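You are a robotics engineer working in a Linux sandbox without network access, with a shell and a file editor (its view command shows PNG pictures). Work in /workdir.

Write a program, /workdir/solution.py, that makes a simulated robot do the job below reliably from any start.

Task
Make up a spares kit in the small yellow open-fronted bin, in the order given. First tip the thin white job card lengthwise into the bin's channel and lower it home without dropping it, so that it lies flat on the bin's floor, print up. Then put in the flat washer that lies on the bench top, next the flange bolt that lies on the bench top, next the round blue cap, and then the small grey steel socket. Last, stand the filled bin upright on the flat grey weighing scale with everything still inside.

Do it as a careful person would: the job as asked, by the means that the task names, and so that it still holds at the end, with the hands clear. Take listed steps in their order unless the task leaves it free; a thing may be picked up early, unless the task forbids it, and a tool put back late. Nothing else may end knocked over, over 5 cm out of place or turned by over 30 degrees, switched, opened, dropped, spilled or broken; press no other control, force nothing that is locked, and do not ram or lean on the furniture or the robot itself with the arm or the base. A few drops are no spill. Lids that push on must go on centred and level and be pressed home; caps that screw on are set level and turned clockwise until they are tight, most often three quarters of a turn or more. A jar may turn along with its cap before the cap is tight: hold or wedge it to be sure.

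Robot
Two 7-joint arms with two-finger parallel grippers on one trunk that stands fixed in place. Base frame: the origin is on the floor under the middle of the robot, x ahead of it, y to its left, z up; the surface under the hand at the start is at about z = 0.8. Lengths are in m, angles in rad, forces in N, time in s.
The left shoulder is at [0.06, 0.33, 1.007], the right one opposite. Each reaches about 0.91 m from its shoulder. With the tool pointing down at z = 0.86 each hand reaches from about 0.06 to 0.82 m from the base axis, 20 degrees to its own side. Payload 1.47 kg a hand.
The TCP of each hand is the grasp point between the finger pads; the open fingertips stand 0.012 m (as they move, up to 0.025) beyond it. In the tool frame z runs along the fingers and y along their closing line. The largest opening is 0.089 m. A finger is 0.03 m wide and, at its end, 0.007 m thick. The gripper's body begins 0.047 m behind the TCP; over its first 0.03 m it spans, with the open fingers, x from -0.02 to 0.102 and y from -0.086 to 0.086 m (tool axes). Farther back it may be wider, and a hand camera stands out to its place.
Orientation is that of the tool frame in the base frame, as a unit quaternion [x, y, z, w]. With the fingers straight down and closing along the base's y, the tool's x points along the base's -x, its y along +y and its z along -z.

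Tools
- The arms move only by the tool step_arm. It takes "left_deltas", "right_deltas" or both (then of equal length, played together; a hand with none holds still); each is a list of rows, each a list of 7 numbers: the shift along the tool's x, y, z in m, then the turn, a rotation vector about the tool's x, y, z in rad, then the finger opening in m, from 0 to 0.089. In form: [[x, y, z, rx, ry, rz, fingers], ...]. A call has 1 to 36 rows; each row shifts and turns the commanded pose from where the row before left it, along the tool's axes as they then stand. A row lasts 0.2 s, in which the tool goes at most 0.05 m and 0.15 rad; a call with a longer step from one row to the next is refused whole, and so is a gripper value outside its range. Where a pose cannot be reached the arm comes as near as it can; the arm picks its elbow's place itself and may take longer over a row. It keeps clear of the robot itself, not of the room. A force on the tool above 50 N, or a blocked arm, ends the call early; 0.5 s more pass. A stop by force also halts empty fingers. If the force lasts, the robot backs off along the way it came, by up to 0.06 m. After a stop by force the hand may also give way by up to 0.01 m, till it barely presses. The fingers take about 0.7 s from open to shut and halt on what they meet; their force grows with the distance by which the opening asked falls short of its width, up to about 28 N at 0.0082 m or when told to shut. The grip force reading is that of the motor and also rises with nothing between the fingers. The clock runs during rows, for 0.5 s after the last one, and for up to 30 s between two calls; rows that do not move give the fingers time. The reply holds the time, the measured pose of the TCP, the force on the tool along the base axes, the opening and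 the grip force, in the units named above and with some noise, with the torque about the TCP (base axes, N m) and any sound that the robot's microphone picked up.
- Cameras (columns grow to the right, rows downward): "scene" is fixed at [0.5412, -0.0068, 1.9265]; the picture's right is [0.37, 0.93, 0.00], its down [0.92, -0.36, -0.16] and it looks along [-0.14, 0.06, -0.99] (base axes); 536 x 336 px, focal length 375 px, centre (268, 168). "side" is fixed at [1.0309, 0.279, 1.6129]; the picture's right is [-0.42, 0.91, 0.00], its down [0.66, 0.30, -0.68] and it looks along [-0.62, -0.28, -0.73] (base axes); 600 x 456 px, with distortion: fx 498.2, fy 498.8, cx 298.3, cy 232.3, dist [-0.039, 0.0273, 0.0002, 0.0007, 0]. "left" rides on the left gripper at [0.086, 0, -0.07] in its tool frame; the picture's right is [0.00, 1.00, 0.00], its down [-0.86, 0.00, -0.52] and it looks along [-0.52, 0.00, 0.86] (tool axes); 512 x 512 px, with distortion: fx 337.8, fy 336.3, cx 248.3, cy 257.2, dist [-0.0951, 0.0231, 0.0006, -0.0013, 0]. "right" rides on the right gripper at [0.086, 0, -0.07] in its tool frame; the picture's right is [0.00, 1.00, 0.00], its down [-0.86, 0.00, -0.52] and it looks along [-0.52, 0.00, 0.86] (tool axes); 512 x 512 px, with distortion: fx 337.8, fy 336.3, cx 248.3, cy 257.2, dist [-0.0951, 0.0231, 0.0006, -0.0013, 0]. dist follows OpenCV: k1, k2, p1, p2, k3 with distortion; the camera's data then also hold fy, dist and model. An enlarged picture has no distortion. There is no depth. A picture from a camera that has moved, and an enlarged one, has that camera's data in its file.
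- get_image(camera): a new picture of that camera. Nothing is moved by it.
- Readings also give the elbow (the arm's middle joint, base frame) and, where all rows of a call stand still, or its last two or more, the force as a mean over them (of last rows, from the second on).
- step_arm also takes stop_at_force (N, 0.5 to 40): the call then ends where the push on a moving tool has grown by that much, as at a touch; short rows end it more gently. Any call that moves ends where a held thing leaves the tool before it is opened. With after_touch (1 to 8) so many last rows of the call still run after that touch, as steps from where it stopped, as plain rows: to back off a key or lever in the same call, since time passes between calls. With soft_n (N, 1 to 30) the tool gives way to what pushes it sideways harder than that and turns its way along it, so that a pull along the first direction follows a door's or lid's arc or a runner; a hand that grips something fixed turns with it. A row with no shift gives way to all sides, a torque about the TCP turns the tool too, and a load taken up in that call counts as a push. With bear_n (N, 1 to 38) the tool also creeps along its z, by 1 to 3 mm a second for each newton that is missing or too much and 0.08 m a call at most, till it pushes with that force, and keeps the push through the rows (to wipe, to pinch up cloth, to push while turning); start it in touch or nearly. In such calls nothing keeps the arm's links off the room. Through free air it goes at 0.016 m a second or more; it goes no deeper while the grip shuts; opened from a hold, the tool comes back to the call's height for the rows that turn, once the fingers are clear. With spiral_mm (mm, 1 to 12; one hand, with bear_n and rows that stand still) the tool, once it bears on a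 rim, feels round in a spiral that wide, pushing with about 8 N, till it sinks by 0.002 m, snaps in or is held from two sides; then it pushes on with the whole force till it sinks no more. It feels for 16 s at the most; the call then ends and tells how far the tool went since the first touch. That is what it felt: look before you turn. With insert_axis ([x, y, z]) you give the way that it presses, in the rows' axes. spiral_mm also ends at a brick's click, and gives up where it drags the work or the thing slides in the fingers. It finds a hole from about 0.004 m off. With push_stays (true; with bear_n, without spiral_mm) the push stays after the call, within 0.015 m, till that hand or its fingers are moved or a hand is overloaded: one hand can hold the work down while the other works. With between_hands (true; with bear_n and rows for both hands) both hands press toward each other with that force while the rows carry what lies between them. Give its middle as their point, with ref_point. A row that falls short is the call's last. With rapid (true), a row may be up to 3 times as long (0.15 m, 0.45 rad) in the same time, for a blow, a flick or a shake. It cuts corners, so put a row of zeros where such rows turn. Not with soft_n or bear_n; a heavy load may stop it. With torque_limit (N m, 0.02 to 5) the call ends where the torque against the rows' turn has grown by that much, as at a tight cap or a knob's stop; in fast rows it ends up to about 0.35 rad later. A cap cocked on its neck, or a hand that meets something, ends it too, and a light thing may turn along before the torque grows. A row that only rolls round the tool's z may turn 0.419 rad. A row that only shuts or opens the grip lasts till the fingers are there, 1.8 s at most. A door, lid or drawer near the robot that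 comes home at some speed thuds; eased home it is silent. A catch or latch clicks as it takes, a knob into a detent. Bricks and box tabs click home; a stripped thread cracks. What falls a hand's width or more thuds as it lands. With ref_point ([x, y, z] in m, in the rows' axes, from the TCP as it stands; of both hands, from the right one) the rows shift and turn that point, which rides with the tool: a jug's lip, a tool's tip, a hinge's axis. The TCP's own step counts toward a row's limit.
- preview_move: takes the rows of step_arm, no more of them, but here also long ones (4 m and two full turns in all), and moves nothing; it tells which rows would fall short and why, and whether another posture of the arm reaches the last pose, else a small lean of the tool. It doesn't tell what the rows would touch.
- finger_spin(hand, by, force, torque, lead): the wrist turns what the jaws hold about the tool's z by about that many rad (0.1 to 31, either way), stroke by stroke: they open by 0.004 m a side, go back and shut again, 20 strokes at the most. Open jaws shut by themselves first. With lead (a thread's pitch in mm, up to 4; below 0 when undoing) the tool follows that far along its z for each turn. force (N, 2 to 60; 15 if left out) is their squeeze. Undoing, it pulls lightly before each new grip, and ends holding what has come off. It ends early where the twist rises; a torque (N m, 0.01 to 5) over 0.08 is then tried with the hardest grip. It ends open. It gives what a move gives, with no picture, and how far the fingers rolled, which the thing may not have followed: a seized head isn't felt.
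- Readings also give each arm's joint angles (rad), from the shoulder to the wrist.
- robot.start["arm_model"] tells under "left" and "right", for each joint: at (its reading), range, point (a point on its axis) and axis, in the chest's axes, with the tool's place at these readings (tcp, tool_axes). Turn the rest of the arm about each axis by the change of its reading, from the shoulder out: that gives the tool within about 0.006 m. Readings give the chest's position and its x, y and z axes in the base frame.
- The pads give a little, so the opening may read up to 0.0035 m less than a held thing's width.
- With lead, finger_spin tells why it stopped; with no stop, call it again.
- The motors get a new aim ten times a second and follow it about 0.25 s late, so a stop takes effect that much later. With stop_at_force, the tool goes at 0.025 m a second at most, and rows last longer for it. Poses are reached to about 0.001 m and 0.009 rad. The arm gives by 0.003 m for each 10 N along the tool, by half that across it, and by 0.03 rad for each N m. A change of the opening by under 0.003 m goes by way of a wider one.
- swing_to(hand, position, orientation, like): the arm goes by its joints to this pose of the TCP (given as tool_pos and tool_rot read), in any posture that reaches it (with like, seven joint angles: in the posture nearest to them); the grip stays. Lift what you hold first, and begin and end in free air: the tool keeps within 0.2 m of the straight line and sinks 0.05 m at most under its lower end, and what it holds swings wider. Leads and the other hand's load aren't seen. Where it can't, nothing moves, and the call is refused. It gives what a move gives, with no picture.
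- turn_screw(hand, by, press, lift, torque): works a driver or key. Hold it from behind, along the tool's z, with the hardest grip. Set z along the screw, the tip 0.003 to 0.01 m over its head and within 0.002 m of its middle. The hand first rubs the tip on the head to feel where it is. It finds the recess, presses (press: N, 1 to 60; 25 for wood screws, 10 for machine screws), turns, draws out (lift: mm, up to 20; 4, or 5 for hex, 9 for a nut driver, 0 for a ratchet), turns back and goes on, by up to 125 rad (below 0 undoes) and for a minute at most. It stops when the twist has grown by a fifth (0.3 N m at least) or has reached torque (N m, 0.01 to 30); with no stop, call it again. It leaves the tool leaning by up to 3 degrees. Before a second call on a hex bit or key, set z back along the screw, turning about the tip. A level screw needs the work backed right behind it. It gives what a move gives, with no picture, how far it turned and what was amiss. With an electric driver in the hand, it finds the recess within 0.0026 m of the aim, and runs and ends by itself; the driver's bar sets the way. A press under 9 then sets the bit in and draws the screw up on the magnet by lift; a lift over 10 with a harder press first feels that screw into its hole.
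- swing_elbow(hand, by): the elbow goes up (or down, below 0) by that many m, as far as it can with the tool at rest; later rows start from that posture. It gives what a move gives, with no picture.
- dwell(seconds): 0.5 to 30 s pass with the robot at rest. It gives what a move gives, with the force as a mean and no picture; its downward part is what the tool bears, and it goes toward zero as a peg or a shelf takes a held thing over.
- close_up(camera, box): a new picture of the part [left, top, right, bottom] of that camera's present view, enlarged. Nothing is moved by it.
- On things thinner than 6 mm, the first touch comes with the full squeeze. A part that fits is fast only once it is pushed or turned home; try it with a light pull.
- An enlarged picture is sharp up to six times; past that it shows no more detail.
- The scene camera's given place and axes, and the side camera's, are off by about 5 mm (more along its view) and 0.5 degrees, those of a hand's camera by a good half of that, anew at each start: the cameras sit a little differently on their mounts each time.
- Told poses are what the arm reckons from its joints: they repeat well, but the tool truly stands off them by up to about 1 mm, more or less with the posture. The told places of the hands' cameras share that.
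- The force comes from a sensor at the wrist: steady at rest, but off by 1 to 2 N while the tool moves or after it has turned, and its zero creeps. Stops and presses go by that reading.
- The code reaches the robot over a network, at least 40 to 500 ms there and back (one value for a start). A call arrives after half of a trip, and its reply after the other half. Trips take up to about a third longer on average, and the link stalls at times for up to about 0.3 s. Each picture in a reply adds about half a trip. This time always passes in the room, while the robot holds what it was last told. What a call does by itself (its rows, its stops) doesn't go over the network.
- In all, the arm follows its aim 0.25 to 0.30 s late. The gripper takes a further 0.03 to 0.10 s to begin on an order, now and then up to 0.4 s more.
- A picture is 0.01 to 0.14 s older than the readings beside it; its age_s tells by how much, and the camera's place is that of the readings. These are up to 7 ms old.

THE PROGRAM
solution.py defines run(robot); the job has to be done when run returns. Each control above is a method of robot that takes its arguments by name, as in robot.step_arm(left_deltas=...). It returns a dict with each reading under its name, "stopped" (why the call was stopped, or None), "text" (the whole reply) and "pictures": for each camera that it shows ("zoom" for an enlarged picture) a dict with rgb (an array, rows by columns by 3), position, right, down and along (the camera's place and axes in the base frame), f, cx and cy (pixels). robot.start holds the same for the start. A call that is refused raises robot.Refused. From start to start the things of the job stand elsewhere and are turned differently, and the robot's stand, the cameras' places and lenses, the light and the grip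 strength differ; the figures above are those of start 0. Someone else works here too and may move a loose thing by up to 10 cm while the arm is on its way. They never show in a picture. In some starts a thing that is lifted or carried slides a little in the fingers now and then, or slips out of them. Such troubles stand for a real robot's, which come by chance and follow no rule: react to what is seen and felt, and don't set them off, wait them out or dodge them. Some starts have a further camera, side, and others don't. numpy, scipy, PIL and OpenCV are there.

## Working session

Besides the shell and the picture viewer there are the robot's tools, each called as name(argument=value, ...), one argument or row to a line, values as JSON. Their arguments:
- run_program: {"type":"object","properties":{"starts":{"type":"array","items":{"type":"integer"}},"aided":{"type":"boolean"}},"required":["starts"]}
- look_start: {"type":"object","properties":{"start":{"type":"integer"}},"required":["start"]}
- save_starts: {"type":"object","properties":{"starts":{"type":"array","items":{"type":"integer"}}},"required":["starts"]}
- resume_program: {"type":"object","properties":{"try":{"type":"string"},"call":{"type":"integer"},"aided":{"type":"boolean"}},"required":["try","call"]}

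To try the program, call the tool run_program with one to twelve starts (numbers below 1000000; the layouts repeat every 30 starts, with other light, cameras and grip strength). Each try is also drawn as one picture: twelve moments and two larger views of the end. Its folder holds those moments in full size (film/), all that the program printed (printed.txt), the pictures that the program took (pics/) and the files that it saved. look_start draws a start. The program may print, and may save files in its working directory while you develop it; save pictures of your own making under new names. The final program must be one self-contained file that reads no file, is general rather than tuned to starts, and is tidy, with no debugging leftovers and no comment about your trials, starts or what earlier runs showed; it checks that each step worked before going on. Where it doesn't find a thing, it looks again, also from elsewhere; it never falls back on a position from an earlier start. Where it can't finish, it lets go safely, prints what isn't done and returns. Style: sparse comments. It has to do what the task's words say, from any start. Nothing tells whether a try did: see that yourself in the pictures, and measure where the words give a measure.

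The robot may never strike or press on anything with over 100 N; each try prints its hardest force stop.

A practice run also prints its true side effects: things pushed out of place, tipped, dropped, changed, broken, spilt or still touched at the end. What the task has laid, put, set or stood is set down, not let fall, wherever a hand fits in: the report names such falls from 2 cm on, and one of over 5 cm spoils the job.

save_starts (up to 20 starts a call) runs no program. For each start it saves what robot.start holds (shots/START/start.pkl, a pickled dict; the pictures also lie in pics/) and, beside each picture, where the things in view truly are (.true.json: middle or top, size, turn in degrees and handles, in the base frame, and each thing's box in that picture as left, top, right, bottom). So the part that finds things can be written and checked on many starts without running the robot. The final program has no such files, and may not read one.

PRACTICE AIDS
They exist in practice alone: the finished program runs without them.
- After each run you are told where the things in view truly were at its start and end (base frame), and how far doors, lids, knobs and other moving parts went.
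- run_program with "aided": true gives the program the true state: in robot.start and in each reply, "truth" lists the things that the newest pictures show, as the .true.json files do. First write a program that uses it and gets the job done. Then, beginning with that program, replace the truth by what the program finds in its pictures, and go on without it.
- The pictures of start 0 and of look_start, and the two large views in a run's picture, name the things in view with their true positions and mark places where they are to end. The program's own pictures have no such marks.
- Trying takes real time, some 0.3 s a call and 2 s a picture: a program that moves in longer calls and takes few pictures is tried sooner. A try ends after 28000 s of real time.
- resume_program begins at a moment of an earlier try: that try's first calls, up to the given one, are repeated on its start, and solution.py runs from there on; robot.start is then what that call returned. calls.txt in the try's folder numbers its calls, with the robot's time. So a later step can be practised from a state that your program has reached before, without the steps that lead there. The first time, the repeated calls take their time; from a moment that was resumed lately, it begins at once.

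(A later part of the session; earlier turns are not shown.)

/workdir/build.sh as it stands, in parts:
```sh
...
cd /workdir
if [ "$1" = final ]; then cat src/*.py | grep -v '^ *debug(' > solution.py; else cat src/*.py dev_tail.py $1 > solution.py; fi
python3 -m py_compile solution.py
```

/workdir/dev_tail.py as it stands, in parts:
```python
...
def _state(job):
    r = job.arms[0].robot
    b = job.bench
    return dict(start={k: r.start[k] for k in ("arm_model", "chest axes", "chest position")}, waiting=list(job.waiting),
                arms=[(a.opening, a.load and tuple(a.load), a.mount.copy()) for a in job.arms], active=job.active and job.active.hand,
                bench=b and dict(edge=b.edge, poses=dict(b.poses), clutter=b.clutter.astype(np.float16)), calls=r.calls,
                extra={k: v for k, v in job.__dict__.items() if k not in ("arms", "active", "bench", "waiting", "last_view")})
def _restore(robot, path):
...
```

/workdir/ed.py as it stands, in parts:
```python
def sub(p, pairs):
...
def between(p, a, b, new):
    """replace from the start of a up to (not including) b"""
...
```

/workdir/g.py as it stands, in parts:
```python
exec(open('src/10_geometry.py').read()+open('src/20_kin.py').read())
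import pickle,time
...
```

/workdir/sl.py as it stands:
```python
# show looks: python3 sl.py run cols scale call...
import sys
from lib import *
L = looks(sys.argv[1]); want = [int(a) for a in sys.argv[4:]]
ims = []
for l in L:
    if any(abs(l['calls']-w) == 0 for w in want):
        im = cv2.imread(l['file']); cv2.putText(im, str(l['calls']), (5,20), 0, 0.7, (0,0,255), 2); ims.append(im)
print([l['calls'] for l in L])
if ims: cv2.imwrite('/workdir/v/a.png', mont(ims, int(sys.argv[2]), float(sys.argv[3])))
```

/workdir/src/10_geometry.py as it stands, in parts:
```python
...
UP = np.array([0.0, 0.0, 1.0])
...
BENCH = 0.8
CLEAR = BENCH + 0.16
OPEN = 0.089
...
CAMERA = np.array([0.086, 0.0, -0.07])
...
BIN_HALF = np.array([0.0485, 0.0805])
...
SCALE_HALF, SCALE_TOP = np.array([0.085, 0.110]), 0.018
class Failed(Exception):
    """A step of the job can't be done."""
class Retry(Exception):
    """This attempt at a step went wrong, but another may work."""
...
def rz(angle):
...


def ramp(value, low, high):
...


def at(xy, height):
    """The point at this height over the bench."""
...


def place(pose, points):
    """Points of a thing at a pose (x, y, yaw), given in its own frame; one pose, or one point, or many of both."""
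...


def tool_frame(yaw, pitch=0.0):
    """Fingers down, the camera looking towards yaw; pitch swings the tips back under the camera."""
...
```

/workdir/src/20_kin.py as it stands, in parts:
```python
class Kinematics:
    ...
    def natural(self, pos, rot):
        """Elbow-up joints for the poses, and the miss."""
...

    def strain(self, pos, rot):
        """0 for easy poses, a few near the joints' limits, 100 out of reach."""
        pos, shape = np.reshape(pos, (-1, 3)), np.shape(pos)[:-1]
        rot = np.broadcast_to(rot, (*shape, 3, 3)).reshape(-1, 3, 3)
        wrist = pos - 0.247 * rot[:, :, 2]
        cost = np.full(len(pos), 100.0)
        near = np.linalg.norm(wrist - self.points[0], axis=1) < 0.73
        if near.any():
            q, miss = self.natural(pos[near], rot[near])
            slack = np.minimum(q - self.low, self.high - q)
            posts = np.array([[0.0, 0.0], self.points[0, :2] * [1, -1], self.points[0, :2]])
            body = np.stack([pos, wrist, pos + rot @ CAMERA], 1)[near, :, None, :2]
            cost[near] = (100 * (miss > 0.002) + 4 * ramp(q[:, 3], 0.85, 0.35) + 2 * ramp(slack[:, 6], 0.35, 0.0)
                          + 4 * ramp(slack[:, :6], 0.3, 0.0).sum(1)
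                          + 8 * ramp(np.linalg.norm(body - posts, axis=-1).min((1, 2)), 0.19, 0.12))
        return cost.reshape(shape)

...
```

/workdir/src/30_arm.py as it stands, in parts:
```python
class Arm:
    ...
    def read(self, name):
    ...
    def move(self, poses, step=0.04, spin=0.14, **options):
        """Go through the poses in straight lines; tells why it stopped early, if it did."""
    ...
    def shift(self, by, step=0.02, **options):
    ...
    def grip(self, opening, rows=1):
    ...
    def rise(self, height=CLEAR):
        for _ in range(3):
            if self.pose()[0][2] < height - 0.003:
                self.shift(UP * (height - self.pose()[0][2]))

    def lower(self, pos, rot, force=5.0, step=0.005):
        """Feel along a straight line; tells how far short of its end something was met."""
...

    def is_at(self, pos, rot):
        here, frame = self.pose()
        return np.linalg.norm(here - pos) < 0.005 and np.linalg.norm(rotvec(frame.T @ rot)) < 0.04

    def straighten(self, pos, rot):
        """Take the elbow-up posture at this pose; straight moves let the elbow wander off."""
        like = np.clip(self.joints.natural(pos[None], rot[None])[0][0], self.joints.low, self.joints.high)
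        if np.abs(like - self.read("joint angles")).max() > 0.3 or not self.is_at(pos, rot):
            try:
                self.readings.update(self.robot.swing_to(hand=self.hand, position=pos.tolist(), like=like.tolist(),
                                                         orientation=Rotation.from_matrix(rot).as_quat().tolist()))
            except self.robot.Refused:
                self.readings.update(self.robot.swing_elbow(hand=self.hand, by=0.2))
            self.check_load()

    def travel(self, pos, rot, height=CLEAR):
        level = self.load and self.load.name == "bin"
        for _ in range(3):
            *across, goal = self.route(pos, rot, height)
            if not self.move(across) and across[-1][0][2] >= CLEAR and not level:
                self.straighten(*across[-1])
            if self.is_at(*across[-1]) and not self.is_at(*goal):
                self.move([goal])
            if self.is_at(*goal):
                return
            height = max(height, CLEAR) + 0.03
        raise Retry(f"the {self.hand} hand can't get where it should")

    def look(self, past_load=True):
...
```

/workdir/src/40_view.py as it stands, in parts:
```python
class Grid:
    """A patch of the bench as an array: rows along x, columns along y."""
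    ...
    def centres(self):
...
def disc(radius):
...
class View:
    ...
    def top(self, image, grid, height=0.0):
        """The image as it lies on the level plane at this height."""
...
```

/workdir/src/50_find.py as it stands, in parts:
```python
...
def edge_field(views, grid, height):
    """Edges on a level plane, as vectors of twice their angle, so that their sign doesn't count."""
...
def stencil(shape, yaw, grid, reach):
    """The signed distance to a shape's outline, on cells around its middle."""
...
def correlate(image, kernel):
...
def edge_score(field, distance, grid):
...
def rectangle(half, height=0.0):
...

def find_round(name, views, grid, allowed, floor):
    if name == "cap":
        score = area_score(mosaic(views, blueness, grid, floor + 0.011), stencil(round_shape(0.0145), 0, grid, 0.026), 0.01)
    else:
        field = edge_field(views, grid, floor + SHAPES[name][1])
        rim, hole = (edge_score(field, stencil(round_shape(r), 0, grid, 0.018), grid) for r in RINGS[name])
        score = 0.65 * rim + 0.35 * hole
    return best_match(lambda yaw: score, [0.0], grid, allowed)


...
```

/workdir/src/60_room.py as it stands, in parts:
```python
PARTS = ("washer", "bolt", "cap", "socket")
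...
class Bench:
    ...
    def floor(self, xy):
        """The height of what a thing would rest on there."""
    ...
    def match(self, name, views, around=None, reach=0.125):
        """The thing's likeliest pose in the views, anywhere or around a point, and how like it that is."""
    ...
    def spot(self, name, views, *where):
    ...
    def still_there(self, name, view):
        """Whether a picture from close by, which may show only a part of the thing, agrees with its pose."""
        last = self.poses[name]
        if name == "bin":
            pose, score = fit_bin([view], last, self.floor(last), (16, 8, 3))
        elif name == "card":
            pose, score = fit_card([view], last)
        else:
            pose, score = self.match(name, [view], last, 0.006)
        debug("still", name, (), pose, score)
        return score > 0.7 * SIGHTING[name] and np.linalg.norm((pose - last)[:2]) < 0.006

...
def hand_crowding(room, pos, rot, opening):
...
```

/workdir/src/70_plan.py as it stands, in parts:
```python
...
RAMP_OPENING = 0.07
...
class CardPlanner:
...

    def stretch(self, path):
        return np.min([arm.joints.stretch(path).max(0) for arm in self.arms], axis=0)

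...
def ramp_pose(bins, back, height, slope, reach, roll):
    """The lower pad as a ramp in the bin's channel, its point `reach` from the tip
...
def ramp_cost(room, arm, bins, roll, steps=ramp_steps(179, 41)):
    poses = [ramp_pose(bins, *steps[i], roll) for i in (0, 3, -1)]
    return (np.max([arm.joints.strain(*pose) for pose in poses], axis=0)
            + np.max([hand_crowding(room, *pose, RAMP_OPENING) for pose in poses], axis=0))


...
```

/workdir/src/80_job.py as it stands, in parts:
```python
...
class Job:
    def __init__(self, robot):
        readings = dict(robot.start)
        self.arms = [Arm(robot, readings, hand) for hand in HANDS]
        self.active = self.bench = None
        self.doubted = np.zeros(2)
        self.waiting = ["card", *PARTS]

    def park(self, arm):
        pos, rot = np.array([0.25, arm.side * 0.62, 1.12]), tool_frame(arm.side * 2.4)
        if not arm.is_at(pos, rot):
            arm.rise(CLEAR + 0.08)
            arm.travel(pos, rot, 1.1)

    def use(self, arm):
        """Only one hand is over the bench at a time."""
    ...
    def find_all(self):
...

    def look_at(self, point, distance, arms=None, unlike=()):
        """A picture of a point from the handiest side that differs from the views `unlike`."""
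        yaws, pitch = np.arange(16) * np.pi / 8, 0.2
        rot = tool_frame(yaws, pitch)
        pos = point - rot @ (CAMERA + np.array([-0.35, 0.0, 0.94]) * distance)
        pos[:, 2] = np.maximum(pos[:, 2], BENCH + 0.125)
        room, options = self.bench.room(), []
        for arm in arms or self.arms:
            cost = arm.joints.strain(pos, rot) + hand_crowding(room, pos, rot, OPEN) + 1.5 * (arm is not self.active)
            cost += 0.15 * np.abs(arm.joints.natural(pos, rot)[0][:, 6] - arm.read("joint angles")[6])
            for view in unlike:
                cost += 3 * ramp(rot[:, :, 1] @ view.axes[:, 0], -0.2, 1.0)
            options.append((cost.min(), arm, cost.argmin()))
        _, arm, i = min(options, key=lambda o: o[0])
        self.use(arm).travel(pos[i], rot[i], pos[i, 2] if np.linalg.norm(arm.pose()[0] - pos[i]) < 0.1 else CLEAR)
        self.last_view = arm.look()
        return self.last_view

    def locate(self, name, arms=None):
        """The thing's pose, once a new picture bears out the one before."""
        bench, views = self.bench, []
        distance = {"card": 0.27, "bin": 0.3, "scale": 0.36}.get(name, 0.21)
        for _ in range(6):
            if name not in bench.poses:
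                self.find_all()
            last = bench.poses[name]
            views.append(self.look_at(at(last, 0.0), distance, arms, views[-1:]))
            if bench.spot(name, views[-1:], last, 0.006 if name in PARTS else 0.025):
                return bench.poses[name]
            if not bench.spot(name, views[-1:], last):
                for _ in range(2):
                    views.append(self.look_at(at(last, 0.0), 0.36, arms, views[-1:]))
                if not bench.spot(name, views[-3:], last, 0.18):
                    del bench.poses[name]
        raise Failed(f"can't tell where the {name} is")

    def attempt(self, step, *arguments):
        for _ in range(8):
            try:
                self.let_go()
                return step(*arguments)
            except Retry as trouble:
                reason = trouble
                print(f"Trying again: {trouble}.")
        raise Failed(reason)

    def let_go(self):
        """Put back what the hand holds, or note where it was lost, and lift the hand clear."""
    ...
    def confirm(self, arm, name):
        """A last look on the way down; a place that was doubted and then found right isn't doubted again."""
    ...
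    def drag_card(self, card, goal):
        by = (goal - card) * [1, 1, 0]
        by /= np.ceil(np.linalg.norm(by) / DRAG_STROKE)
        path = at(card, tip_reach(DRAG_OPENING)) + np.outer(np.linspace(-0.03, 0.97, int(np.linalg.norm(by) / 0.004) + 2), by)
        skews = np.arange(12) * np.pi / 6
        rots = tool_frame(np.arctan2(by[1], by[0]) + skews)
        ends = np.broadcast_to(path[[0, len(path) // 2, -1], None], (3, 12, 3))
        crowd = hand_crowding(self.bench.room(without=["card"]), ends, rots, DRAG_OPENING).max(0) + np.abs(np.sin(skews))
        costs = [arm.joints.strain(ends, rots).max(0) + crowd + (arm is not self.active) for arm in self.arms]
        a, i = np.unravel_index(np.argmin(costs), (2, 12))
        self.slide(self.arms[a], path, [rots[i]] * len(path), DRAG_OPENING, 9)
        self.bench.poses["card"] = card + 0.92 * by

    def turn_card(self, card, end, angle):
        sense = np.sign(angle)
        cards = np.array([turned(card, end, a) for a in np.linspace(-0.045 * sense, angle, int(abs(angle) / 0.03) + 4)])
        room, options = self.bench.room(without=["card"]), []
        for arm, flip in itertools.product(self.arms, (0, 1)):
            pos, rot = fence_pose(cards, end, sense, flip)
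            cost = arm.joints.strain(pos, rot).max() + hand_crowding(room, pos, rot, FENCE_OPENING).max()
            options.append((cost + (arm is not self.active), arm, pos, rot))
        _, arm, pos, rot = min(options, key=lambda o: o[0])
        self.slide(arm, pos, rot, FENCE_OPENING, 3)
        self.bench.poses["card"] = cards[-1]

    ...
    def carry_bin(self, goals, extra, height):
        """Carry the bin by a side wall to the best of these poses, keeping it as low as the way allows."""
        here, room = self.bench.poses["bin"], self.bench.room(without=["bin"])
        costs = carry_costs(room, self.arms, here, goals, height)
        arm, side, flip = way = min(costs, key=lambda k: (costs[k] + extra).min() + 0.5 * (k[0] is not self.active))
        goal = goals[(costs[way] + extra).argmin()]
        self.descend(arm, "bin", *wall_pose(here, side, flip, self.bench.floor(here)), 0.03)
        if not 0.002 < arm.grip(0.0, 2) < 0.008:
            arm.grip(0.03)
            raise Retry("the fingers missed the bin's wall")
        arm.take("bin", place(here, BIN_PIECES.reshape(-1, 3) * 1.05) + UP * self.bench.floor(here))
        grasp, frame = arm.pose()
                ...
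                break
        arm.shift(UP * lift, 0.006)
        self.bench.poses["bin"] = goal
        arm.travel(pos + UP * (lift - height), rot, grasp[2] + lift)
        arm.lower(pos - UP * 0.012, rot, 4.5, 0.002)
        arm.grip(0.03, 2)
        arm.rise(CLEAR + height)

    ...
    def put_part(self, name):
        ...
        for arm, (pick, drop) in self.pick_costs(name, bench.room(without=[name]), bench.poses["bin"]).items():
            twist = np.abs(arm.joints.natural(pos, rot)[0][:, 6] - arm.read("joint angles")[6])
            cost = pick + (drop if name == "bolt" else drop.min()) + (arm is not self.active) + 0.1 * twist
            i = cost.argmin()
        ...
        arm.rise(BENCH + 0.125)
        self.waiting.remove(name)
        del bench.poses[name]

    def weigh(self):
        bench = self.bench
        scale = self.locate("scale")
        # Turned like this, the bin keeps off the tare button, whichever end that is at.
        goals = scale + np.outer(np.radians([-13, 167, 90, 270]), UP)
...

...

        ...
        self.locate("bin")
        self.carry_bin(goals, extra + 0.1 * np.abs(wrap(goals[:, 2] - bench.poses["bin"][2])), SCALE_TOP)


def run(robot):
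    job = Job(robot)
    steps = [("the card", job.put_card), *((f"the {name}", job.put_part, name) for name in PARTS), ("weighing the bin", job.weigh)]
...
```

```bash
cd /workdir; grep -n "~ bin\|NO" runs/027_start35/log.txt | head -8 | cut -c1-140; sed -n '/^11[89] /,/^13[0-5] /p' runs/027_start35/log.txt | head -5 | cut -c1-100; awk '$1>=203 && $1<=212' runs/027_start35/log.txt | cut -c1-70; awk '$1>=72 && $1<=82' runs/027_start43/log.txt | cut -c1-70; grep -c . runs/027_start*/log.txt; grep -h "swing_el\|REFUSED" runs/027*/log.txt | head
```

```text
131:   # [121]   ~ bin [0.642, 0.116, 0.837] -> [0.553, 0.116, 0.837] -82.0 0
180:   # [164]   ~ bin [0.553, 0.116, 0.837] -> [0.549, 0.216, 0.837] -43.0 0
181:   # [164] spot bin  NO [0.563 0.164 3.967] 0.08 err [ 13 -53] -90d
255:   # [223] spot cap  NO [0.502 0.186 0.   ] -4.0 err [-21 -93]
256:   # [223] spot cap  NO [0.429 0.225 0.   ] 0.0 err [-94 -54]
259:   # [227] spot cap  NO [0.521 0.281 0.   ] 0.26 err [-2  2]
309:   # [280]   ~ bin [0.55, 0.216, 0.837] -> [0.549, 0.128, 0.837] -58.0 0
118 262 step_arm l 5 [0.5452 0.1627 0.9594] y8 [-0.    0.16  0.36  1.88 -0.06  1.11 -2.62] [-0.2  0.
   # [118] carry_bin left [ 0.552   0.1157 -1.4303]
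119 264 step_arm l 6 [0.5742 0.1243 1.0128] y22 [ 0.06  0.42  0.35  1.37  0.    1.52 -2.36] [ 0.1 -0
120 265 swing_to l 0 [0.5736 0.1245 1.0113] y23 [ 0.27  0.4   0.07  1.36  0.1   1.52 -2.42] [0.4 0. 
   # [121]   ~ bin [0.642, 0.116, 0.837] -> [0.553, 0.116, 0.837] -82.0 0
203 437 step_arm l 19 [ 0.4755 -0.1187  0.8303] y-153 [ 0.72  0.62  0.
204 439 step_arm l 10 [ 0.4746 -0.1186  0.8243] y-153 [ 0.72  0.63  0.
205 440 step_arm l 4 [ 0.4748 -0.119   0.8243] y-153 [ 0.72  0.63  0.1
206 442 step_arm l 1 [ 0.4747 -0.1189  0.8253] y-153 [ 0.72  0.63  0.1
207 444 step_arm l 3 [ 0.4749 -0.1189  0.8246] y-152 [ 0.72  0.63  0.1
208 445 step_arm l 3 [ 0.4747 -0.1183  0.8353] y-152 [ 0.72  0.61  0.1
209 449 step_arm l 14 [0.5316 0.1988 1.0103] y-135 [ 0.43 -0.03 -0.08 
211 453 step_arm l 14 [0.5645 0.2242 0.9591] y137 [ 0.29  0.16 -0.09  
212 454 step_arm l 1 [0.5651 0.2232 0.9269] y137 [ 0.29  0.19 -0.08  1
73 166 step_arm l 14 [0.4155 0.1453 1.012 ] y68 [-0.13 -0.28  0.44  2.
74 168 swing_to l 0 [0.4157 0.1439 1.0116] y68 [ 0.42 -0.26 -0.05  2.1
76 173 step_arm l 9 [0.42   0.0783 0.9595] y17 [ 0.56 -0.09  0.05  2.1
77 174 step_arm l 1 [0.4206 0.0786 0.9335] y18 [ 0.56 -0.06  0.05  2.2
79 176 step_arm l 2 [0.4204 0.0791 0.9588] y18 [ 0.56 -0.09  0.05  2.1
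80 180 step_arm l 16 [0.3207 0.5683 0.9794] y113 [-0.13 -0.43 -0.64  2
81 183 swing_to l 0 [0.3219 0.5691 0.9814] y112 [-0.76 -0.33 -0.09  2.
runs/027_start35/log.txt:393
runs/027_start43/log.txt:307
runs/027_start47/log.txt:278
runs/027_start49/log.txt:260
```

```bash
cd /workdir; sed -n 160,186p runs/027_start35/log.txt | cut -c1-58,88-200; python3 sl.py 027_start35 4 0.7 150 154 164 166 223 227 264 338 >/dev/null
```

```text
148 327 step_arm l 5 [0.4302 0.0979 0.9605] y8 [ 0.37  0.16 ] [-0.1  0.  -0.3] 0.0888 0.0   
149 329 step_arm l 6 [0.5763 0.1246 1.0104] y23 [ 0.3   0..43] [0.7 0.1 0.2] 0.0888 0.1   
   # [150]   ~ card [0.512, 0.108, 0.941] -> [0.513, 0.108
   # [150] spot bin   [ 0.554  0.117 -1.434] 0.8 err [-1  
   # [150] card in bin [ 0.0019  0.0185 -0.0063  0.3299] 0
151 331 step_arm l 1 [0.5757 0.1245 1.0104] y23 [ 0.3   0..43] [0.5 0.1 0.1] 0.0696 0.0   
152 337 step_arm l 23 [0.4587 0.1037 0.96  ] y-82 [ 0.42 --2.92] [-3.1  0.6 -1.3] 0.0696 0.0   
153 338 step_arm l 1 [0.4579 0.1035 0.9326] y-82 [ 0.4  -02.81] [-3.2  0.3 -1.6] 0.0696 0.0   
   # [154] still bin   [ 0.552  0.116 -1.433] 0.63 err [-3
155 341 step_arm l 12 [0.4584 0.1032 0.8725] y-82 [ 0.38 --2.49] [ 0.  -0.1  0. ] 0.0696 0.0 {'stop_at_force': 5.0}  
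156 349 step_arm l 36 [0.5408 0.1154 0.8724] y-82 [-0.06  -3.06] [0.1 0.  0. ] 0.0696 0.1 {'stop_at_force': 8.0}  
157 351 step_arm l 18 [0.5404 0.1145 0.8596] y-81 [-0.84  -3.05] [0.3 0.  0.2] 0.0696 0.1 {'stop_at_force': 8.0}  
158 353 step_arm l 6 [0.5422 0.1161 0.8734] y-80 [-0.86  03.06] [ 0.1 -0.2  0. ] 0.0696 0.1   
159 354 step_arm l 5 [0.5434 0.1168 0.8754] y-80 [-0.85  03.06] [ 0.2  0.2 -0.1] 0.0696 0.1   
160 355 step_arm l 5 [0.5434 0.1174 0.8789] y-80 [-0.86  03.06] [0.5 0.1 0. ] 0.0696 0.1   
161 356 step_arm l 5 [0.5443 0.117  0.8822] y-79 [-0.86  03.05] [ 0.   0.1 -0.1] 0.0696 0.1   
162 357 step_arm l 21 [0.5454 0.1185 0.8862] y-79 [-0.88  -3.06] [ 0.2 -0.1 -0.2] 0.0696 0.1   
163 360 swing_to l 0 [0.5754 0.1256 1.0122] y22 [ 0.27  0..43] [ 3.5 -0.1  1.8] 0.0696 0.0   
   # [164]   ~ card [0.513, 0.108, 0.824] -> [0.557, 0.222
   # [164]   ~ cap [0.553, 0.237, 0.808] -> [0.523, 0.279,
   # [164]   ~ bin [0.553, 0.116, 0.837] -> [0.549, 0.216,
   # [164] spot bin  NO [0.563 0.164 3.967] 0.08 err [ 13 
   # [164] spot bin   [0.549 0.216 5.535] 0.89 err [-1 -1]
165 365 step_arm l 18 [0.5333 0.2331 1.0108] y135 [ 0.24 --0.69] [ 6.  -0.7  3.2] 0.0696 0.0   
   # [166] spot bin   [0.548 0.216 5.536] 0.97 err [-2 -2]
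   # [166] card in bin [ 0.0026  0.0739 -0.0113  0.0082] 1
   # [166] @ 166 put_part washer
```

View /workdir/v/a.png

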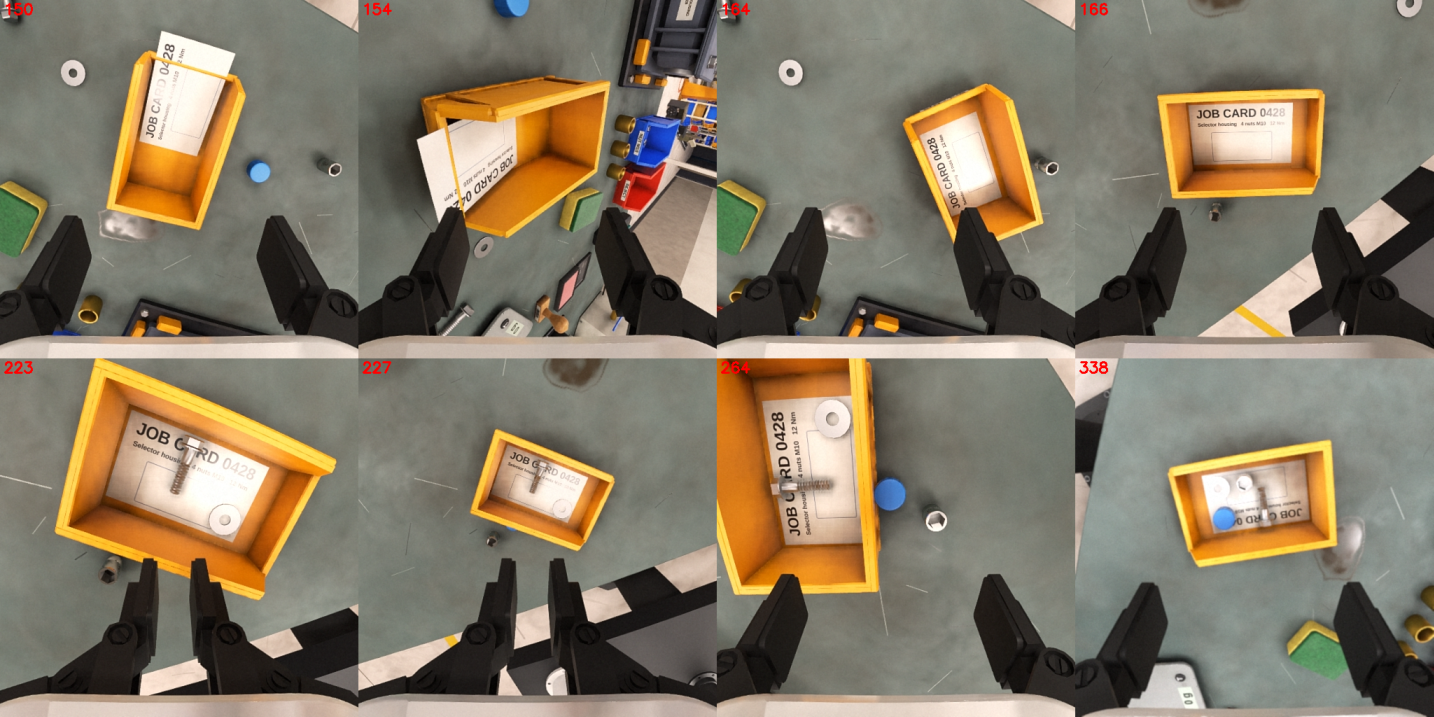

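```bash
cd /workdir; python3 - <<'EOF'
from ed import *
between('src/20_kin.py', "    def strain(self", "    def stretch(", '''    def path_strain(self, pos, rot):
        """For paths along the first axis: 0 if easy, a few near the joints' limits, 100 out of reach."""
        shape = np.broadcast_shapes(np.shape(pos)[:-1], np.shape(rot)[:-2])
        pos, rot = np.broadcast_to(pos, (*shape, 3)).reshape(-1, 3), np.broadcast_to(rot, (*shape, 3, 3)).reshape(-1, 3, 3)
        wrist = pos - 0.247 * rot[:, :, 2]
        cost, roll = np.full(len(pos), 100.0), np.zeros(len(pos))
        near = np.linalg.norm(wrist - self.points[0], axis=1) < 0.73
        if near.any():
            q, miss = self.natural(pos[near], rot[near])
            slack = np.minimum(q - self.low, self.high - q)
            posts = np.array([[0.0, 0.0], self.points[0, :2] * [1, -1], self.points[0, :2]])
            body = np.stack([pos, wrist, pos + rot @ CAMERA], 1)[near, :, None, :2]
            cost[near] = (100 * (miss > 0.002) + 4 * ramp(q[:, 3], 0.85, 0.35) + 8 * ramp(slack[:, 6], 0.5, 0.0) ** 2
                          + 4 * ramp(slack[:, :6], 0.3, 0.0).sum(1)
                          + 8 * ramp(np.linalg.norm(body - posts, axis=-1).min((1, 2)), 0.19, 0.12))
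            roll[near] = q[:, 6]
        return cost.reshape(shape).max(0) + 100 * (np.ptp(roll.reshape(shape), axis=0) > np.pi)

    def strain(self, pos, rot):
        """The strain of coming down to these poses."""
        pos = np.broadcast_to(pos, np.broadcast_shapes(np.shape(pos), np.shape(rot)[:-1]))
        return self.path_strain(np.array([pos, pos + UP * np.maximum(CLEAR - pos[..., 2:], 0)]), rot)

''')
sub('src/30_arm.py', [('''        for _ in range(3):
            if self.pose()[0][2] < height - 0.003:
                self.shift(UP * (height - self.pose()[0][2]))
''','''        for attempt in range(5):
            pos, rot = self.pose()
            if pos[2] > height - 0.003:
                return
            roll = self.read("joint angles")[6]
            if attempt > 1 and abs(roll) > self.joints.high[6] - 0.05:
                rot = rot @ rz(-np.copysign(0.2, roll))
            self.move([(at(pos, height - BENCH), rot)], 0.02)
        raise Failed(f"the {self.hand} hand can't rise")
'''),
('''            if not self.move(across) and across[-1][0][2] >= CLEAR and not level:
''','''            self.rise(min(height, CLEAR))
            if not self.move(across) and self.pose()[0][2] > CLEAR - 0.01 and not level:
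'''),
('.max() > 0.3 or not','.max() > 0.2 or not'),
])
sub('src/70_plan.py', [('''    poses = [ramp_pose(bins, *steps[i], roll) for i in (0, 3, -1)]
    return (np.max([arm.joints.strain(*pose) for pose in poses], axis=0)
            + np.max([hand_crowding(room, *pose, RAMP_OPENING) for pose in poses], axis=0))
''','''    pos, rot = map(np.array, zip(*(ramp_pose(bins, *steps[i], roll) for i in (0, 0, 3, -1, -1))))
    pos[[0, -1], ..., 2] = CLEAR
    return arm.joints.path_strain(pos, rot) + hand_crowding(room, pos[1:-1], rot[1:-1], RAMP_OPENING).max(0)
''')])
J='src/80_job.py'
sub(J, [("arm.joints.strain(ends, rots).max(0)","arm.joints.path_strain(ends, rots)"),
("cost = arm.joints.strain(pos, rot).max() + hand","cost = arm.joints.path_strain(pos, rot) + hand")])
between(J, "    def look_at(", "    def attempt(", '''    def look_at(self, name, distance, arms=None, unlike=()):
        """A picture of where a thing is thought to be, from the handiest side that differs from the views `unlike`."""
        pose, room = self.bench.poses[name], self.bench.room(without=[name])
        point, rot = at(pose, 0.0), tool_frame(np.arange(16) * np.pi / 8, 0.2)
        pos = point - rot @ (CAMERA + np.array([-0.35, 0.0, 0.94]) * distance)
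        pos[:, 2] = np.maximum(pos[:, 2], BENCH + 0.125)
        sight = room(np.linspace(point, pos + rot @ CAMERA, 20)[1:]).min(0)
        cost = hand_crowding(room, pos, rot, OPEN) + 5 * ramp(sight, 0.015, -0.005)
        for view in unlike:
            cost += 3 * ramp(rot[:, :, 1] @ view.axes[:, 0], -0.2, 1.0)
        arms = arms or self.arms
        costs = [cost + arm.joints.strain(pos, rot) + 1.5 * (arm is not self.active) + arm.twist(pos, rot) for arm in arms]
        a, i = np.unravel_index(np.argmin(costs), np.shape(costs))
        self.use(arms[a]).travel(pos[i], rot[i])
        self.view = arms[a].look()
        return self.view

    def locate(self, name, arms=None):
        """The thing's pose, once a new picture bears out the one before."""
        bench, views = self.bench, []
        distance = {"card": 0.27, "bin": 0.3, "scale": 0.36}.get(name, 0.21)
        for _ in range(6):
            if name not in bench.poses:
                self.find_all()
            last = bench.poses[name]
            views.append(self.look_at(name, distance, arms, views[-1:]))
            if bench.spot(name, views[-1:], last, 0.006 if name in PARTS else 0.025):
                return bench.poses[name]
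            if not bench.spot(name, views[-1:], last):
                for _ in range(2):
                    views.append(self.look_at(name, 0.36, arms, views[-1:]))
                if not bench.spot(name, views[-2:], last, 0.18):
                    self.let_go()
                    del bench.poses[name]
                    if arms:
                        raise Retry(f"the {name} is out of sight")
        raise Failed(f"can't tell where the {name} is")

''')
sub('src/30_arm.py', [("    def is_at(self",'''    def twist(self, pos, rot):
        """A small cost for how far the wrist has to roll to get to these poses."""
        return 0.12 * np.abs(self.joints.natural(pos, rot)[0][:, 6] - self.read("joint angles")[6])

    def is_at(self''')])
sub(J, [("self.last_view\n","self.view\n"), ("self.active = self.bench = None","self.active = self.bench = self.view = None"),
('''            twist = np.abs(arm.joints.natural(pos, rot)[0][:, 6] - arm.read("joint angles")[6])
''',''),("+ 0.1 * twist","+ arm.twist(pos, rot)"),
('''        arm.lower(pos - UP * 0.012, rot, 4.5, 0.002)
        arm.grip(0.03, 2)
''','''        if height:
            self.confirm(arm, "scale")
        if arm.lower(pos + UP * 0.012, rot, 4.5, 0.004) or not arm.lower(pos - UP * 0.012, rot, 4.5, 0.002):
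            raise Retry("the bin doesn't come down where it should")
        arm.grip(0.03, 2)
        self.bench.poses["bin"] = goal
'''),
('''        self.bench.poses["bin"] = goal
        arm.travel(''','''        arm.travel('''),
('''        self.waiting.remove(name)
        del bench.poses[name]
''','''        del bench.poses[name]
        self.locate("bin")
        self.waiting.remove(name)
'''),
('''        scale = self.locate("scale")
''','''        scale = bench.poses["scale"] if bench.floor(bench.poses["bin"]) else self.locate("scale")
'''),
('''bench.poses["bin"][2])), SCALE_TOP)
''','''bench.poses["bin"][2])), SCALE_TOP)
        if bench.distance("scale", place(self.locate("bin"), rectangle(BIN_HALF))).max() > 0:
            raise Retry("the bin doesn't stand squarely on the scale")
        self.park(self.active)
''')])
sub('src/60_room.py', [('''        else:
            pose, score = self.match(name, [view], last, 0.006)
''','''        elif name == "scale":
            pose, score = last, visible_scale(view, last)
        else:
            pose, score = self.match(name, [view], last, 0.006)
''')])
sub('src/50_find.py', [("def find_round(", '''def visible_scale(view, pose):
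    """How well the part of the scale's outline that is in the picture matches."""
    grid = Grid(pose[:2] - 0.15, pose[:2] + 0.15, 0.002)
    distance = stencil(scale_shape, pose[2], grid, 0.145)
    seen = cv2.erode(view.top(view.valid, grid, SCALE_TOP), disc(2))
    share = correlate(seen, (np.abs(distance) < 0.002) / np.count_nonzero(np.abs(distance) < 0.002))
    score = edge_score(edge_field([view], grid, SCALE_TOP), distance, grid) / np.maximum(share, 0.1)
    return score[np.linalg.norm(grid.centres() - pose[:2], axis=-1) < 0.008].max()


def find_round(''')])
sub('dev_tail.py', [('"last_view"','"view"')])
EOF
./build.sh
```

```text
(no output)
```

run_program(
  starts=[35,31,32,34,36,37],
  aided=true,
)

```text
start 35: the program ran to its end; ended at 610 s after 314 calls; force stops 0; side effects: none; picture: runs/028_start35/film.png
truly, at the start (base frame, m): job card middle [0.596, 0.353, 0.8], turned -126.0 degrees; small bolt bin top [0.642, 0.118, 0.804], turned 8.0 degrees; washer middle [0.531, -0.023, 0.801], turned 38.0 degrees; flange bolt middle [0.481, -0.115, 0.808], turned -61.0 degrees; new breather cap middle [0.553, 0.237, 0.808], turned 167.0 degrees; socket middle [0.509, 0.32, 0.814], turned -29.0 degrees; small bolt bin middle [0.642, 0.116, 0.837], turned 8.0 degrees; bench scale middle [0.512, -0.283, 0.809], turned 121.0 degrees; bench scale tare button middle [0.558, -0.192, 0.819], slid to -0.0 (shut 0.0, open 0.002)
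truly, at the end (base frame, m): job card middle [0.501, -0.281, 0.822], turned 17.0 degrees; small bolt bin top [0.512, -0.281, 0.822], turned 107.0 degrees; washer middle [0.554, -0.292, 0.823], turned -172.0 degrees; flange bolt middle [0.495, -0.272, 0.83], turned 18.0 degrees; new breather cap middle [0.539, -0.248, 0.83], turned -160.0 degrees; socket middle [0.522, -0.3, 0.836], turned 18.0 degrees; small bolt bin middle [0.514, -0.28, 0.855], turned 107.0 degrees; bench scale middle [0.512, -0.283, 0.809], turned 121.0 degrees
truly, parts that move: bench scale tare button slides from 0 (shut) to 2 (open) mm: -0 at the start, -0 to -0 on the way, -0 at the end; left bench drawer slides from 0 (shut) to 380 (open) mm: 0 at the start, 0 to 0 on the way, 0 at the end

start 31: the program ran to its end; ended at 619 s after 328 calls; force stops 0; side effects: none; picture: runs/028_start31/film.png
truly, at the start (base frame, m): job card middle [0.363, 0.317, 0.8], turned -70.0 degrees; small bolt bin top [0.441, 0.151, 0.804], turned -123.0 degrees; washer middle [0.601, 0.079, 0.801], turned -64.0 degrees; flange bolt middle [0.346, 0.027, 0.808], turned -80.0 degrees; new breather cap middle [0.489, 0.408, 0.808], turned -70.0 degrees; socket middle [0.64, 0.201, 0.814], turned -14.0 degrees; small bolt bin middle [0.439, 0.152, 0.837], turned -123.0 degrees; bench scale middle [0.465, -0.149, 0.809], turned 27.0 degrees; bench scale tare button middle [0.553, -0.2, 0.819], slid to -0.0 (shut 0.0, open 0.002); rubber stamp middle [0.63, -0.153, 0.839], turned -90.0 degrees
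truly, at the end (base frame, m): job card middle [0.468, -0.16, 0.822], turned -75.0 degrees; small bolt bin top [0.466, -0.15, 0.822], turned -165.0 degrees; washer middle [0.476, -0.109, 0.823], turned 117.0 degrees; flange bolt middle [0.458, -0.167, 0.83], turned 105.0 degrees; new breather cap middle [0.436, -0.121, 0.83], turned -115.0 degrees; socket middle [0.484, -0.14, 0.836], turned -32.0 degrees; small bolt bin middle [0.466, -0.148, 0.855], turned -165.0 degrees; bench scale middle [0.465, -0.149, 0.809], turned 27.0 degrees
truly, parts that move: bench scale tare button slides from 0 (shut) to 2 (open) mm: -0 at the start, -0 to -0 on the way, -0 at the end; nutrunner trigger slides from 0 (shut) to 4 (open) mm: -0 at the start, -0 to -0 on the way, -0 at the end; left bench drawer slides from 0 (shut) to 380 (open) mm: 0 at the start, 0 to 0 on the way, 0 at the end

start 32: the program ran to its end; ended at 447 s after 256 calls; force stops 0; side effects: none; picture: runs/028_start32/film.png
truly, at the start (base frame, m): job card middle [0.429, 0.51, 0.8], turned -14.0 degrees; small bolt bin top [0.532, 0.143, 0.804], turned -75.0 degrees; washer middle [0.445, 0.011, 0.801], turned 33.0 degrees; flange bolt middle [0.375, 0.115, 0.808], turned -64.0 degrees; new breather cap middle [0.331, 0.34, 0.808], turned -67.0 degrees; socket middle [0.561, 0.262, 0.814], turned -68.0 degrees; small bolt bin middle [0.53, 0.142, 0.837], turned -75.0 degrees; bench scale middle [0.423, -0.209, 0.809], turned 50.0 degrees; bench scale tare button middle [0.524, -0.222, 0.819], slid to -0.0 (shut 0.0, open 0.002); sponge middle [0.7, 0.0, 0.816]; rubber stamp middle [0.63, -0.196, 0.839], turned -90.0 degrees
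truly, at the end (base frame, m): job card middle [0.432, -0.219, 0.822], turned -53.0 degrees; small bolt bin top [0.427, -0.21, 0.822], turned -143.0 degrees; washer middle [0.422, -0.168, 0.823], turned 173.0 degrees; flange bolt middle [0.424, -0.23, 0.83], turned 127.0 degrees; new breather cap middle [0.389, -0.194, 0.83], turned -166.0 degrees; socket middle [0.441, -0.194, 0.836], turned -143.0 degrees; small bolt bin middle [0.425, -0.209, 0.855], turned -143.0 degrees; bench scale middle [0.423, -0.209, 0.809], turned 50.0 degrees
truly, parts that move: bench scale tare button slides from 0 (shut) to 2 (open) mm: -0 at the start, -0 to -0 on the way, -0 at the end; nutrunner trigger slides from 0 (shut) to 4 (open) mm: -0 at the start, -0 to -0 on the way, -0 at the end; left bench drawer slides from 0 (shut) to 380 (open) mm: 0 at the start, 0 to 0 on the way, 0 at the end

start 34: the program ran to its end; ended at 505 s after 266 calls; force stops 0; side effects: none; picture: runs/028_start34/film.png
truly, at the start (base frame, m): job card middle [0.473, 0.349, 0.8], turned -150.0 degrees; small bolt bin top [0.476, 0.025, 0.804], turned -3.0 degrees; washer middle [0.508, 0.235, 0.801], turned 40.0 degrees; flange bolt middle [0.391, 0.14, 0.808], turned 91.0 degrees; new breather cap middle [0.47, 0.18, 0.808], turned 163.0 degrees; socket middle [0.663, 0.45, 0.814], turned -128.0 degrees; small bolt bin middle [0.476, 0.023, 0.837], turned -3.0 degrees; bench scale middle [0.432, -0.209, 0.809], turned 165.0 degrees; bench scale tare button middle [0.402, -0.111, 0.819], slid to -0.0 (shut 0.0, open 0.002); rubber stamp middle [0.631, -0.25, 0.839], turned -90.0 degrees
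truly, at the end (base frame, m): job card middle [0.436, -0.199, 0.822], turned -119.0 degrees; small bolt bin top [0.432, -0.208, 0.822], turned -29.0 degrees; washer middle [0.398, -0.231, 0.823], turned -65.0 degrees; flange bolt middle [0.452, -0.203, 0.83], turned -119.0 degrees; new breather cap middle [0.432, -0.249, 0.83], turned -106.0 degrees; socket middle [0.413, -0.203, 0.836], turned 151.0 degrees; small bolt bin middle [0.431, -0.21, 0.855], turned -29.0 degrees; bench scale middle [0.432, -0.209, 0.809], turned 165.0 degrees
truly, parts that move: bench scale tare button slides from 0 (shut) to 2 (open) mm: -0 at the start, -0 to -0 on the way, -0 at the end; left bench drawer slides from 0 (shut) to 380 (open) mm: 0 at the start, 0 to 0 on the way, 0 at the end

start 36: the program ran to its end; ended at 528 s after 293 calls; force stops 0; side effects: none; picture: runs/028_start36/film.png
truly, at the start (base frame, m): job card middle [0.637, 0.413, 0.8], turned -2.0 degrees; small bolt bin top [0.653, 0.13, 0.804], turned 71.0 degrees; washer middle [0.466, 0.07, 0.801], turned -103.0 degrees; flange bolt middle [0.43, 0.254, 0.808], turned -8.0 degrees; new breather cap middle [0.681, 0.232, 0.808], turned 69.0 degrees; socket middle [0.729, 0.535, 0.814], turned -158.0 degrees; small bolt bin middle [0.655, 0.129, 0.837], turned 71.0 degrees; bench scale middle [0.498, -0.268, 0.809], turned -15.0 degrees
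truly, at the end (base frame, m): job card middle [0.587, 0.055, 0.804], turned -125.0 degrees; small bolt bin top [0.594, 0.062, 0.804], turned 145.0 degrees; washer middle [0.633, 0.081, 0.805], turned 40.0 degrees; flange bolt middle [0.575, 0.06, 0.812], turned 55.0 degrees; new breather cap middle [0.598, 0.103, 0.812], turned 34.0 degrees; socket middle [0.729, 0.535, 0.814], turned -158.0 degrees; small bolt bin middle [0.595, 0.064, 0.837], turned 145.0 degrees; bench scale middle [0.498, -0.268, 0.809], turned -15.0 degrees; sponge middle [0.75, 0.0, 0.816]; rubber stamp middle [0.68, -0.146, 0.839], turned -90.0 degrees; front right nut middle [0.884, 0.278, 0.929], turned -90.0 degrees; bronze bush middle [0.87, 0.15, 0.815], turned -90.0 degrees; bronze bush middle [0.878, 0.095, 0.815], turned -90.0 degrees; bronze bush middle [0.886, 0.04, 0.815], turned -90.0 degrees; old breather cap middle [0.898, 0.37, 0.94], turned -90.0 degrees; ink pad middle [0.82, -0.171, 0.808], turned -90.0 degrees
truly, parts that move: bench scale tare button slides from 0 (shut) to 2 (open) mm: -0 at the start, -0 to -0 on the way, -0 at the end; left bench drawer slides from 0 (shut) to 380 (open) mm: 0 at the start, 0 to 0 on the way, 0 at the end
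[280] REFUSED swing_to it found no way there; nothing moved
[282] REFUSED swing_to it found no way there; nothing moved
[284] REFUSED swing_to it found no way there; nothing moved
[285] ! Trying again: the right hand can't get where it should.
[290] ! Stopped: the right hand can't rise. Not done: the socket, weighing the bin.

start 37: the program ran to its end; ended at 479 s after 280 calls; force stops 0; side effects: none; picture: runs/028_start37/film.png
truly, at the start (base frame, m): job card middle [0.495, 0.413, 0.8], turned 79.0 degrees; small bolt bin top [0.551, 0.123, 0.804], turned -163.0 degrees; washer middle [0.418, 0.241, 0.801], turned -77.0 degrees; flange bolt middle [0.426, 0.154, 0.808], turned -160.0 degrees; new breather cap middle [0.664, 0.177, 0.808], turned -138.0 degrees; socket middle [0.68, 0.28, 0.814], turned -106.0 degrees; small bolt bin middle [0.55, 0.125, 0.837], turned -163.0 degrees; bench scale middle [0.419, -0.088, 0.809], turned 97.0 degrees; bench scale tare button middle [0.498, -0.023, 0.819], slid to -0.0 (shut 0.0, open 0.002)
truly, at the end (base frame, m): job card middle [0.406, -0.09, 0.822], turned 173.0 degrees; small bolt bin top [0.417, -0.089, 0.822], turned 83.0 degrees; washer middle [0.452, -0.113, 0.823], turned 171.0 degrees; flange bolt middle [0.404, -0.078, 0.83], turned -7.0 degrees; new breather cap middle [0.454, -0.074, 0.83], turned 138.0 degrees; socket middle [0.418, -0.11, 0.836], turned 171.0 degrees; small bolt bin middle [0.419, -0.089, 0.855], turned 83.0 degrees; bench scale middle [0.419, -0.088, 0.809], turned 97.0 degrees
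truly, parts that move: bench scale tare button slides from 0 (shut) to 2 (open) mm: -0 at the start, -0 to -0 on the way, -0 at the end; left bench drawer slides from 0 (shut) to 380 (open) mm: 0 at the start, 0 to 0 on the way, 0 at the end
```

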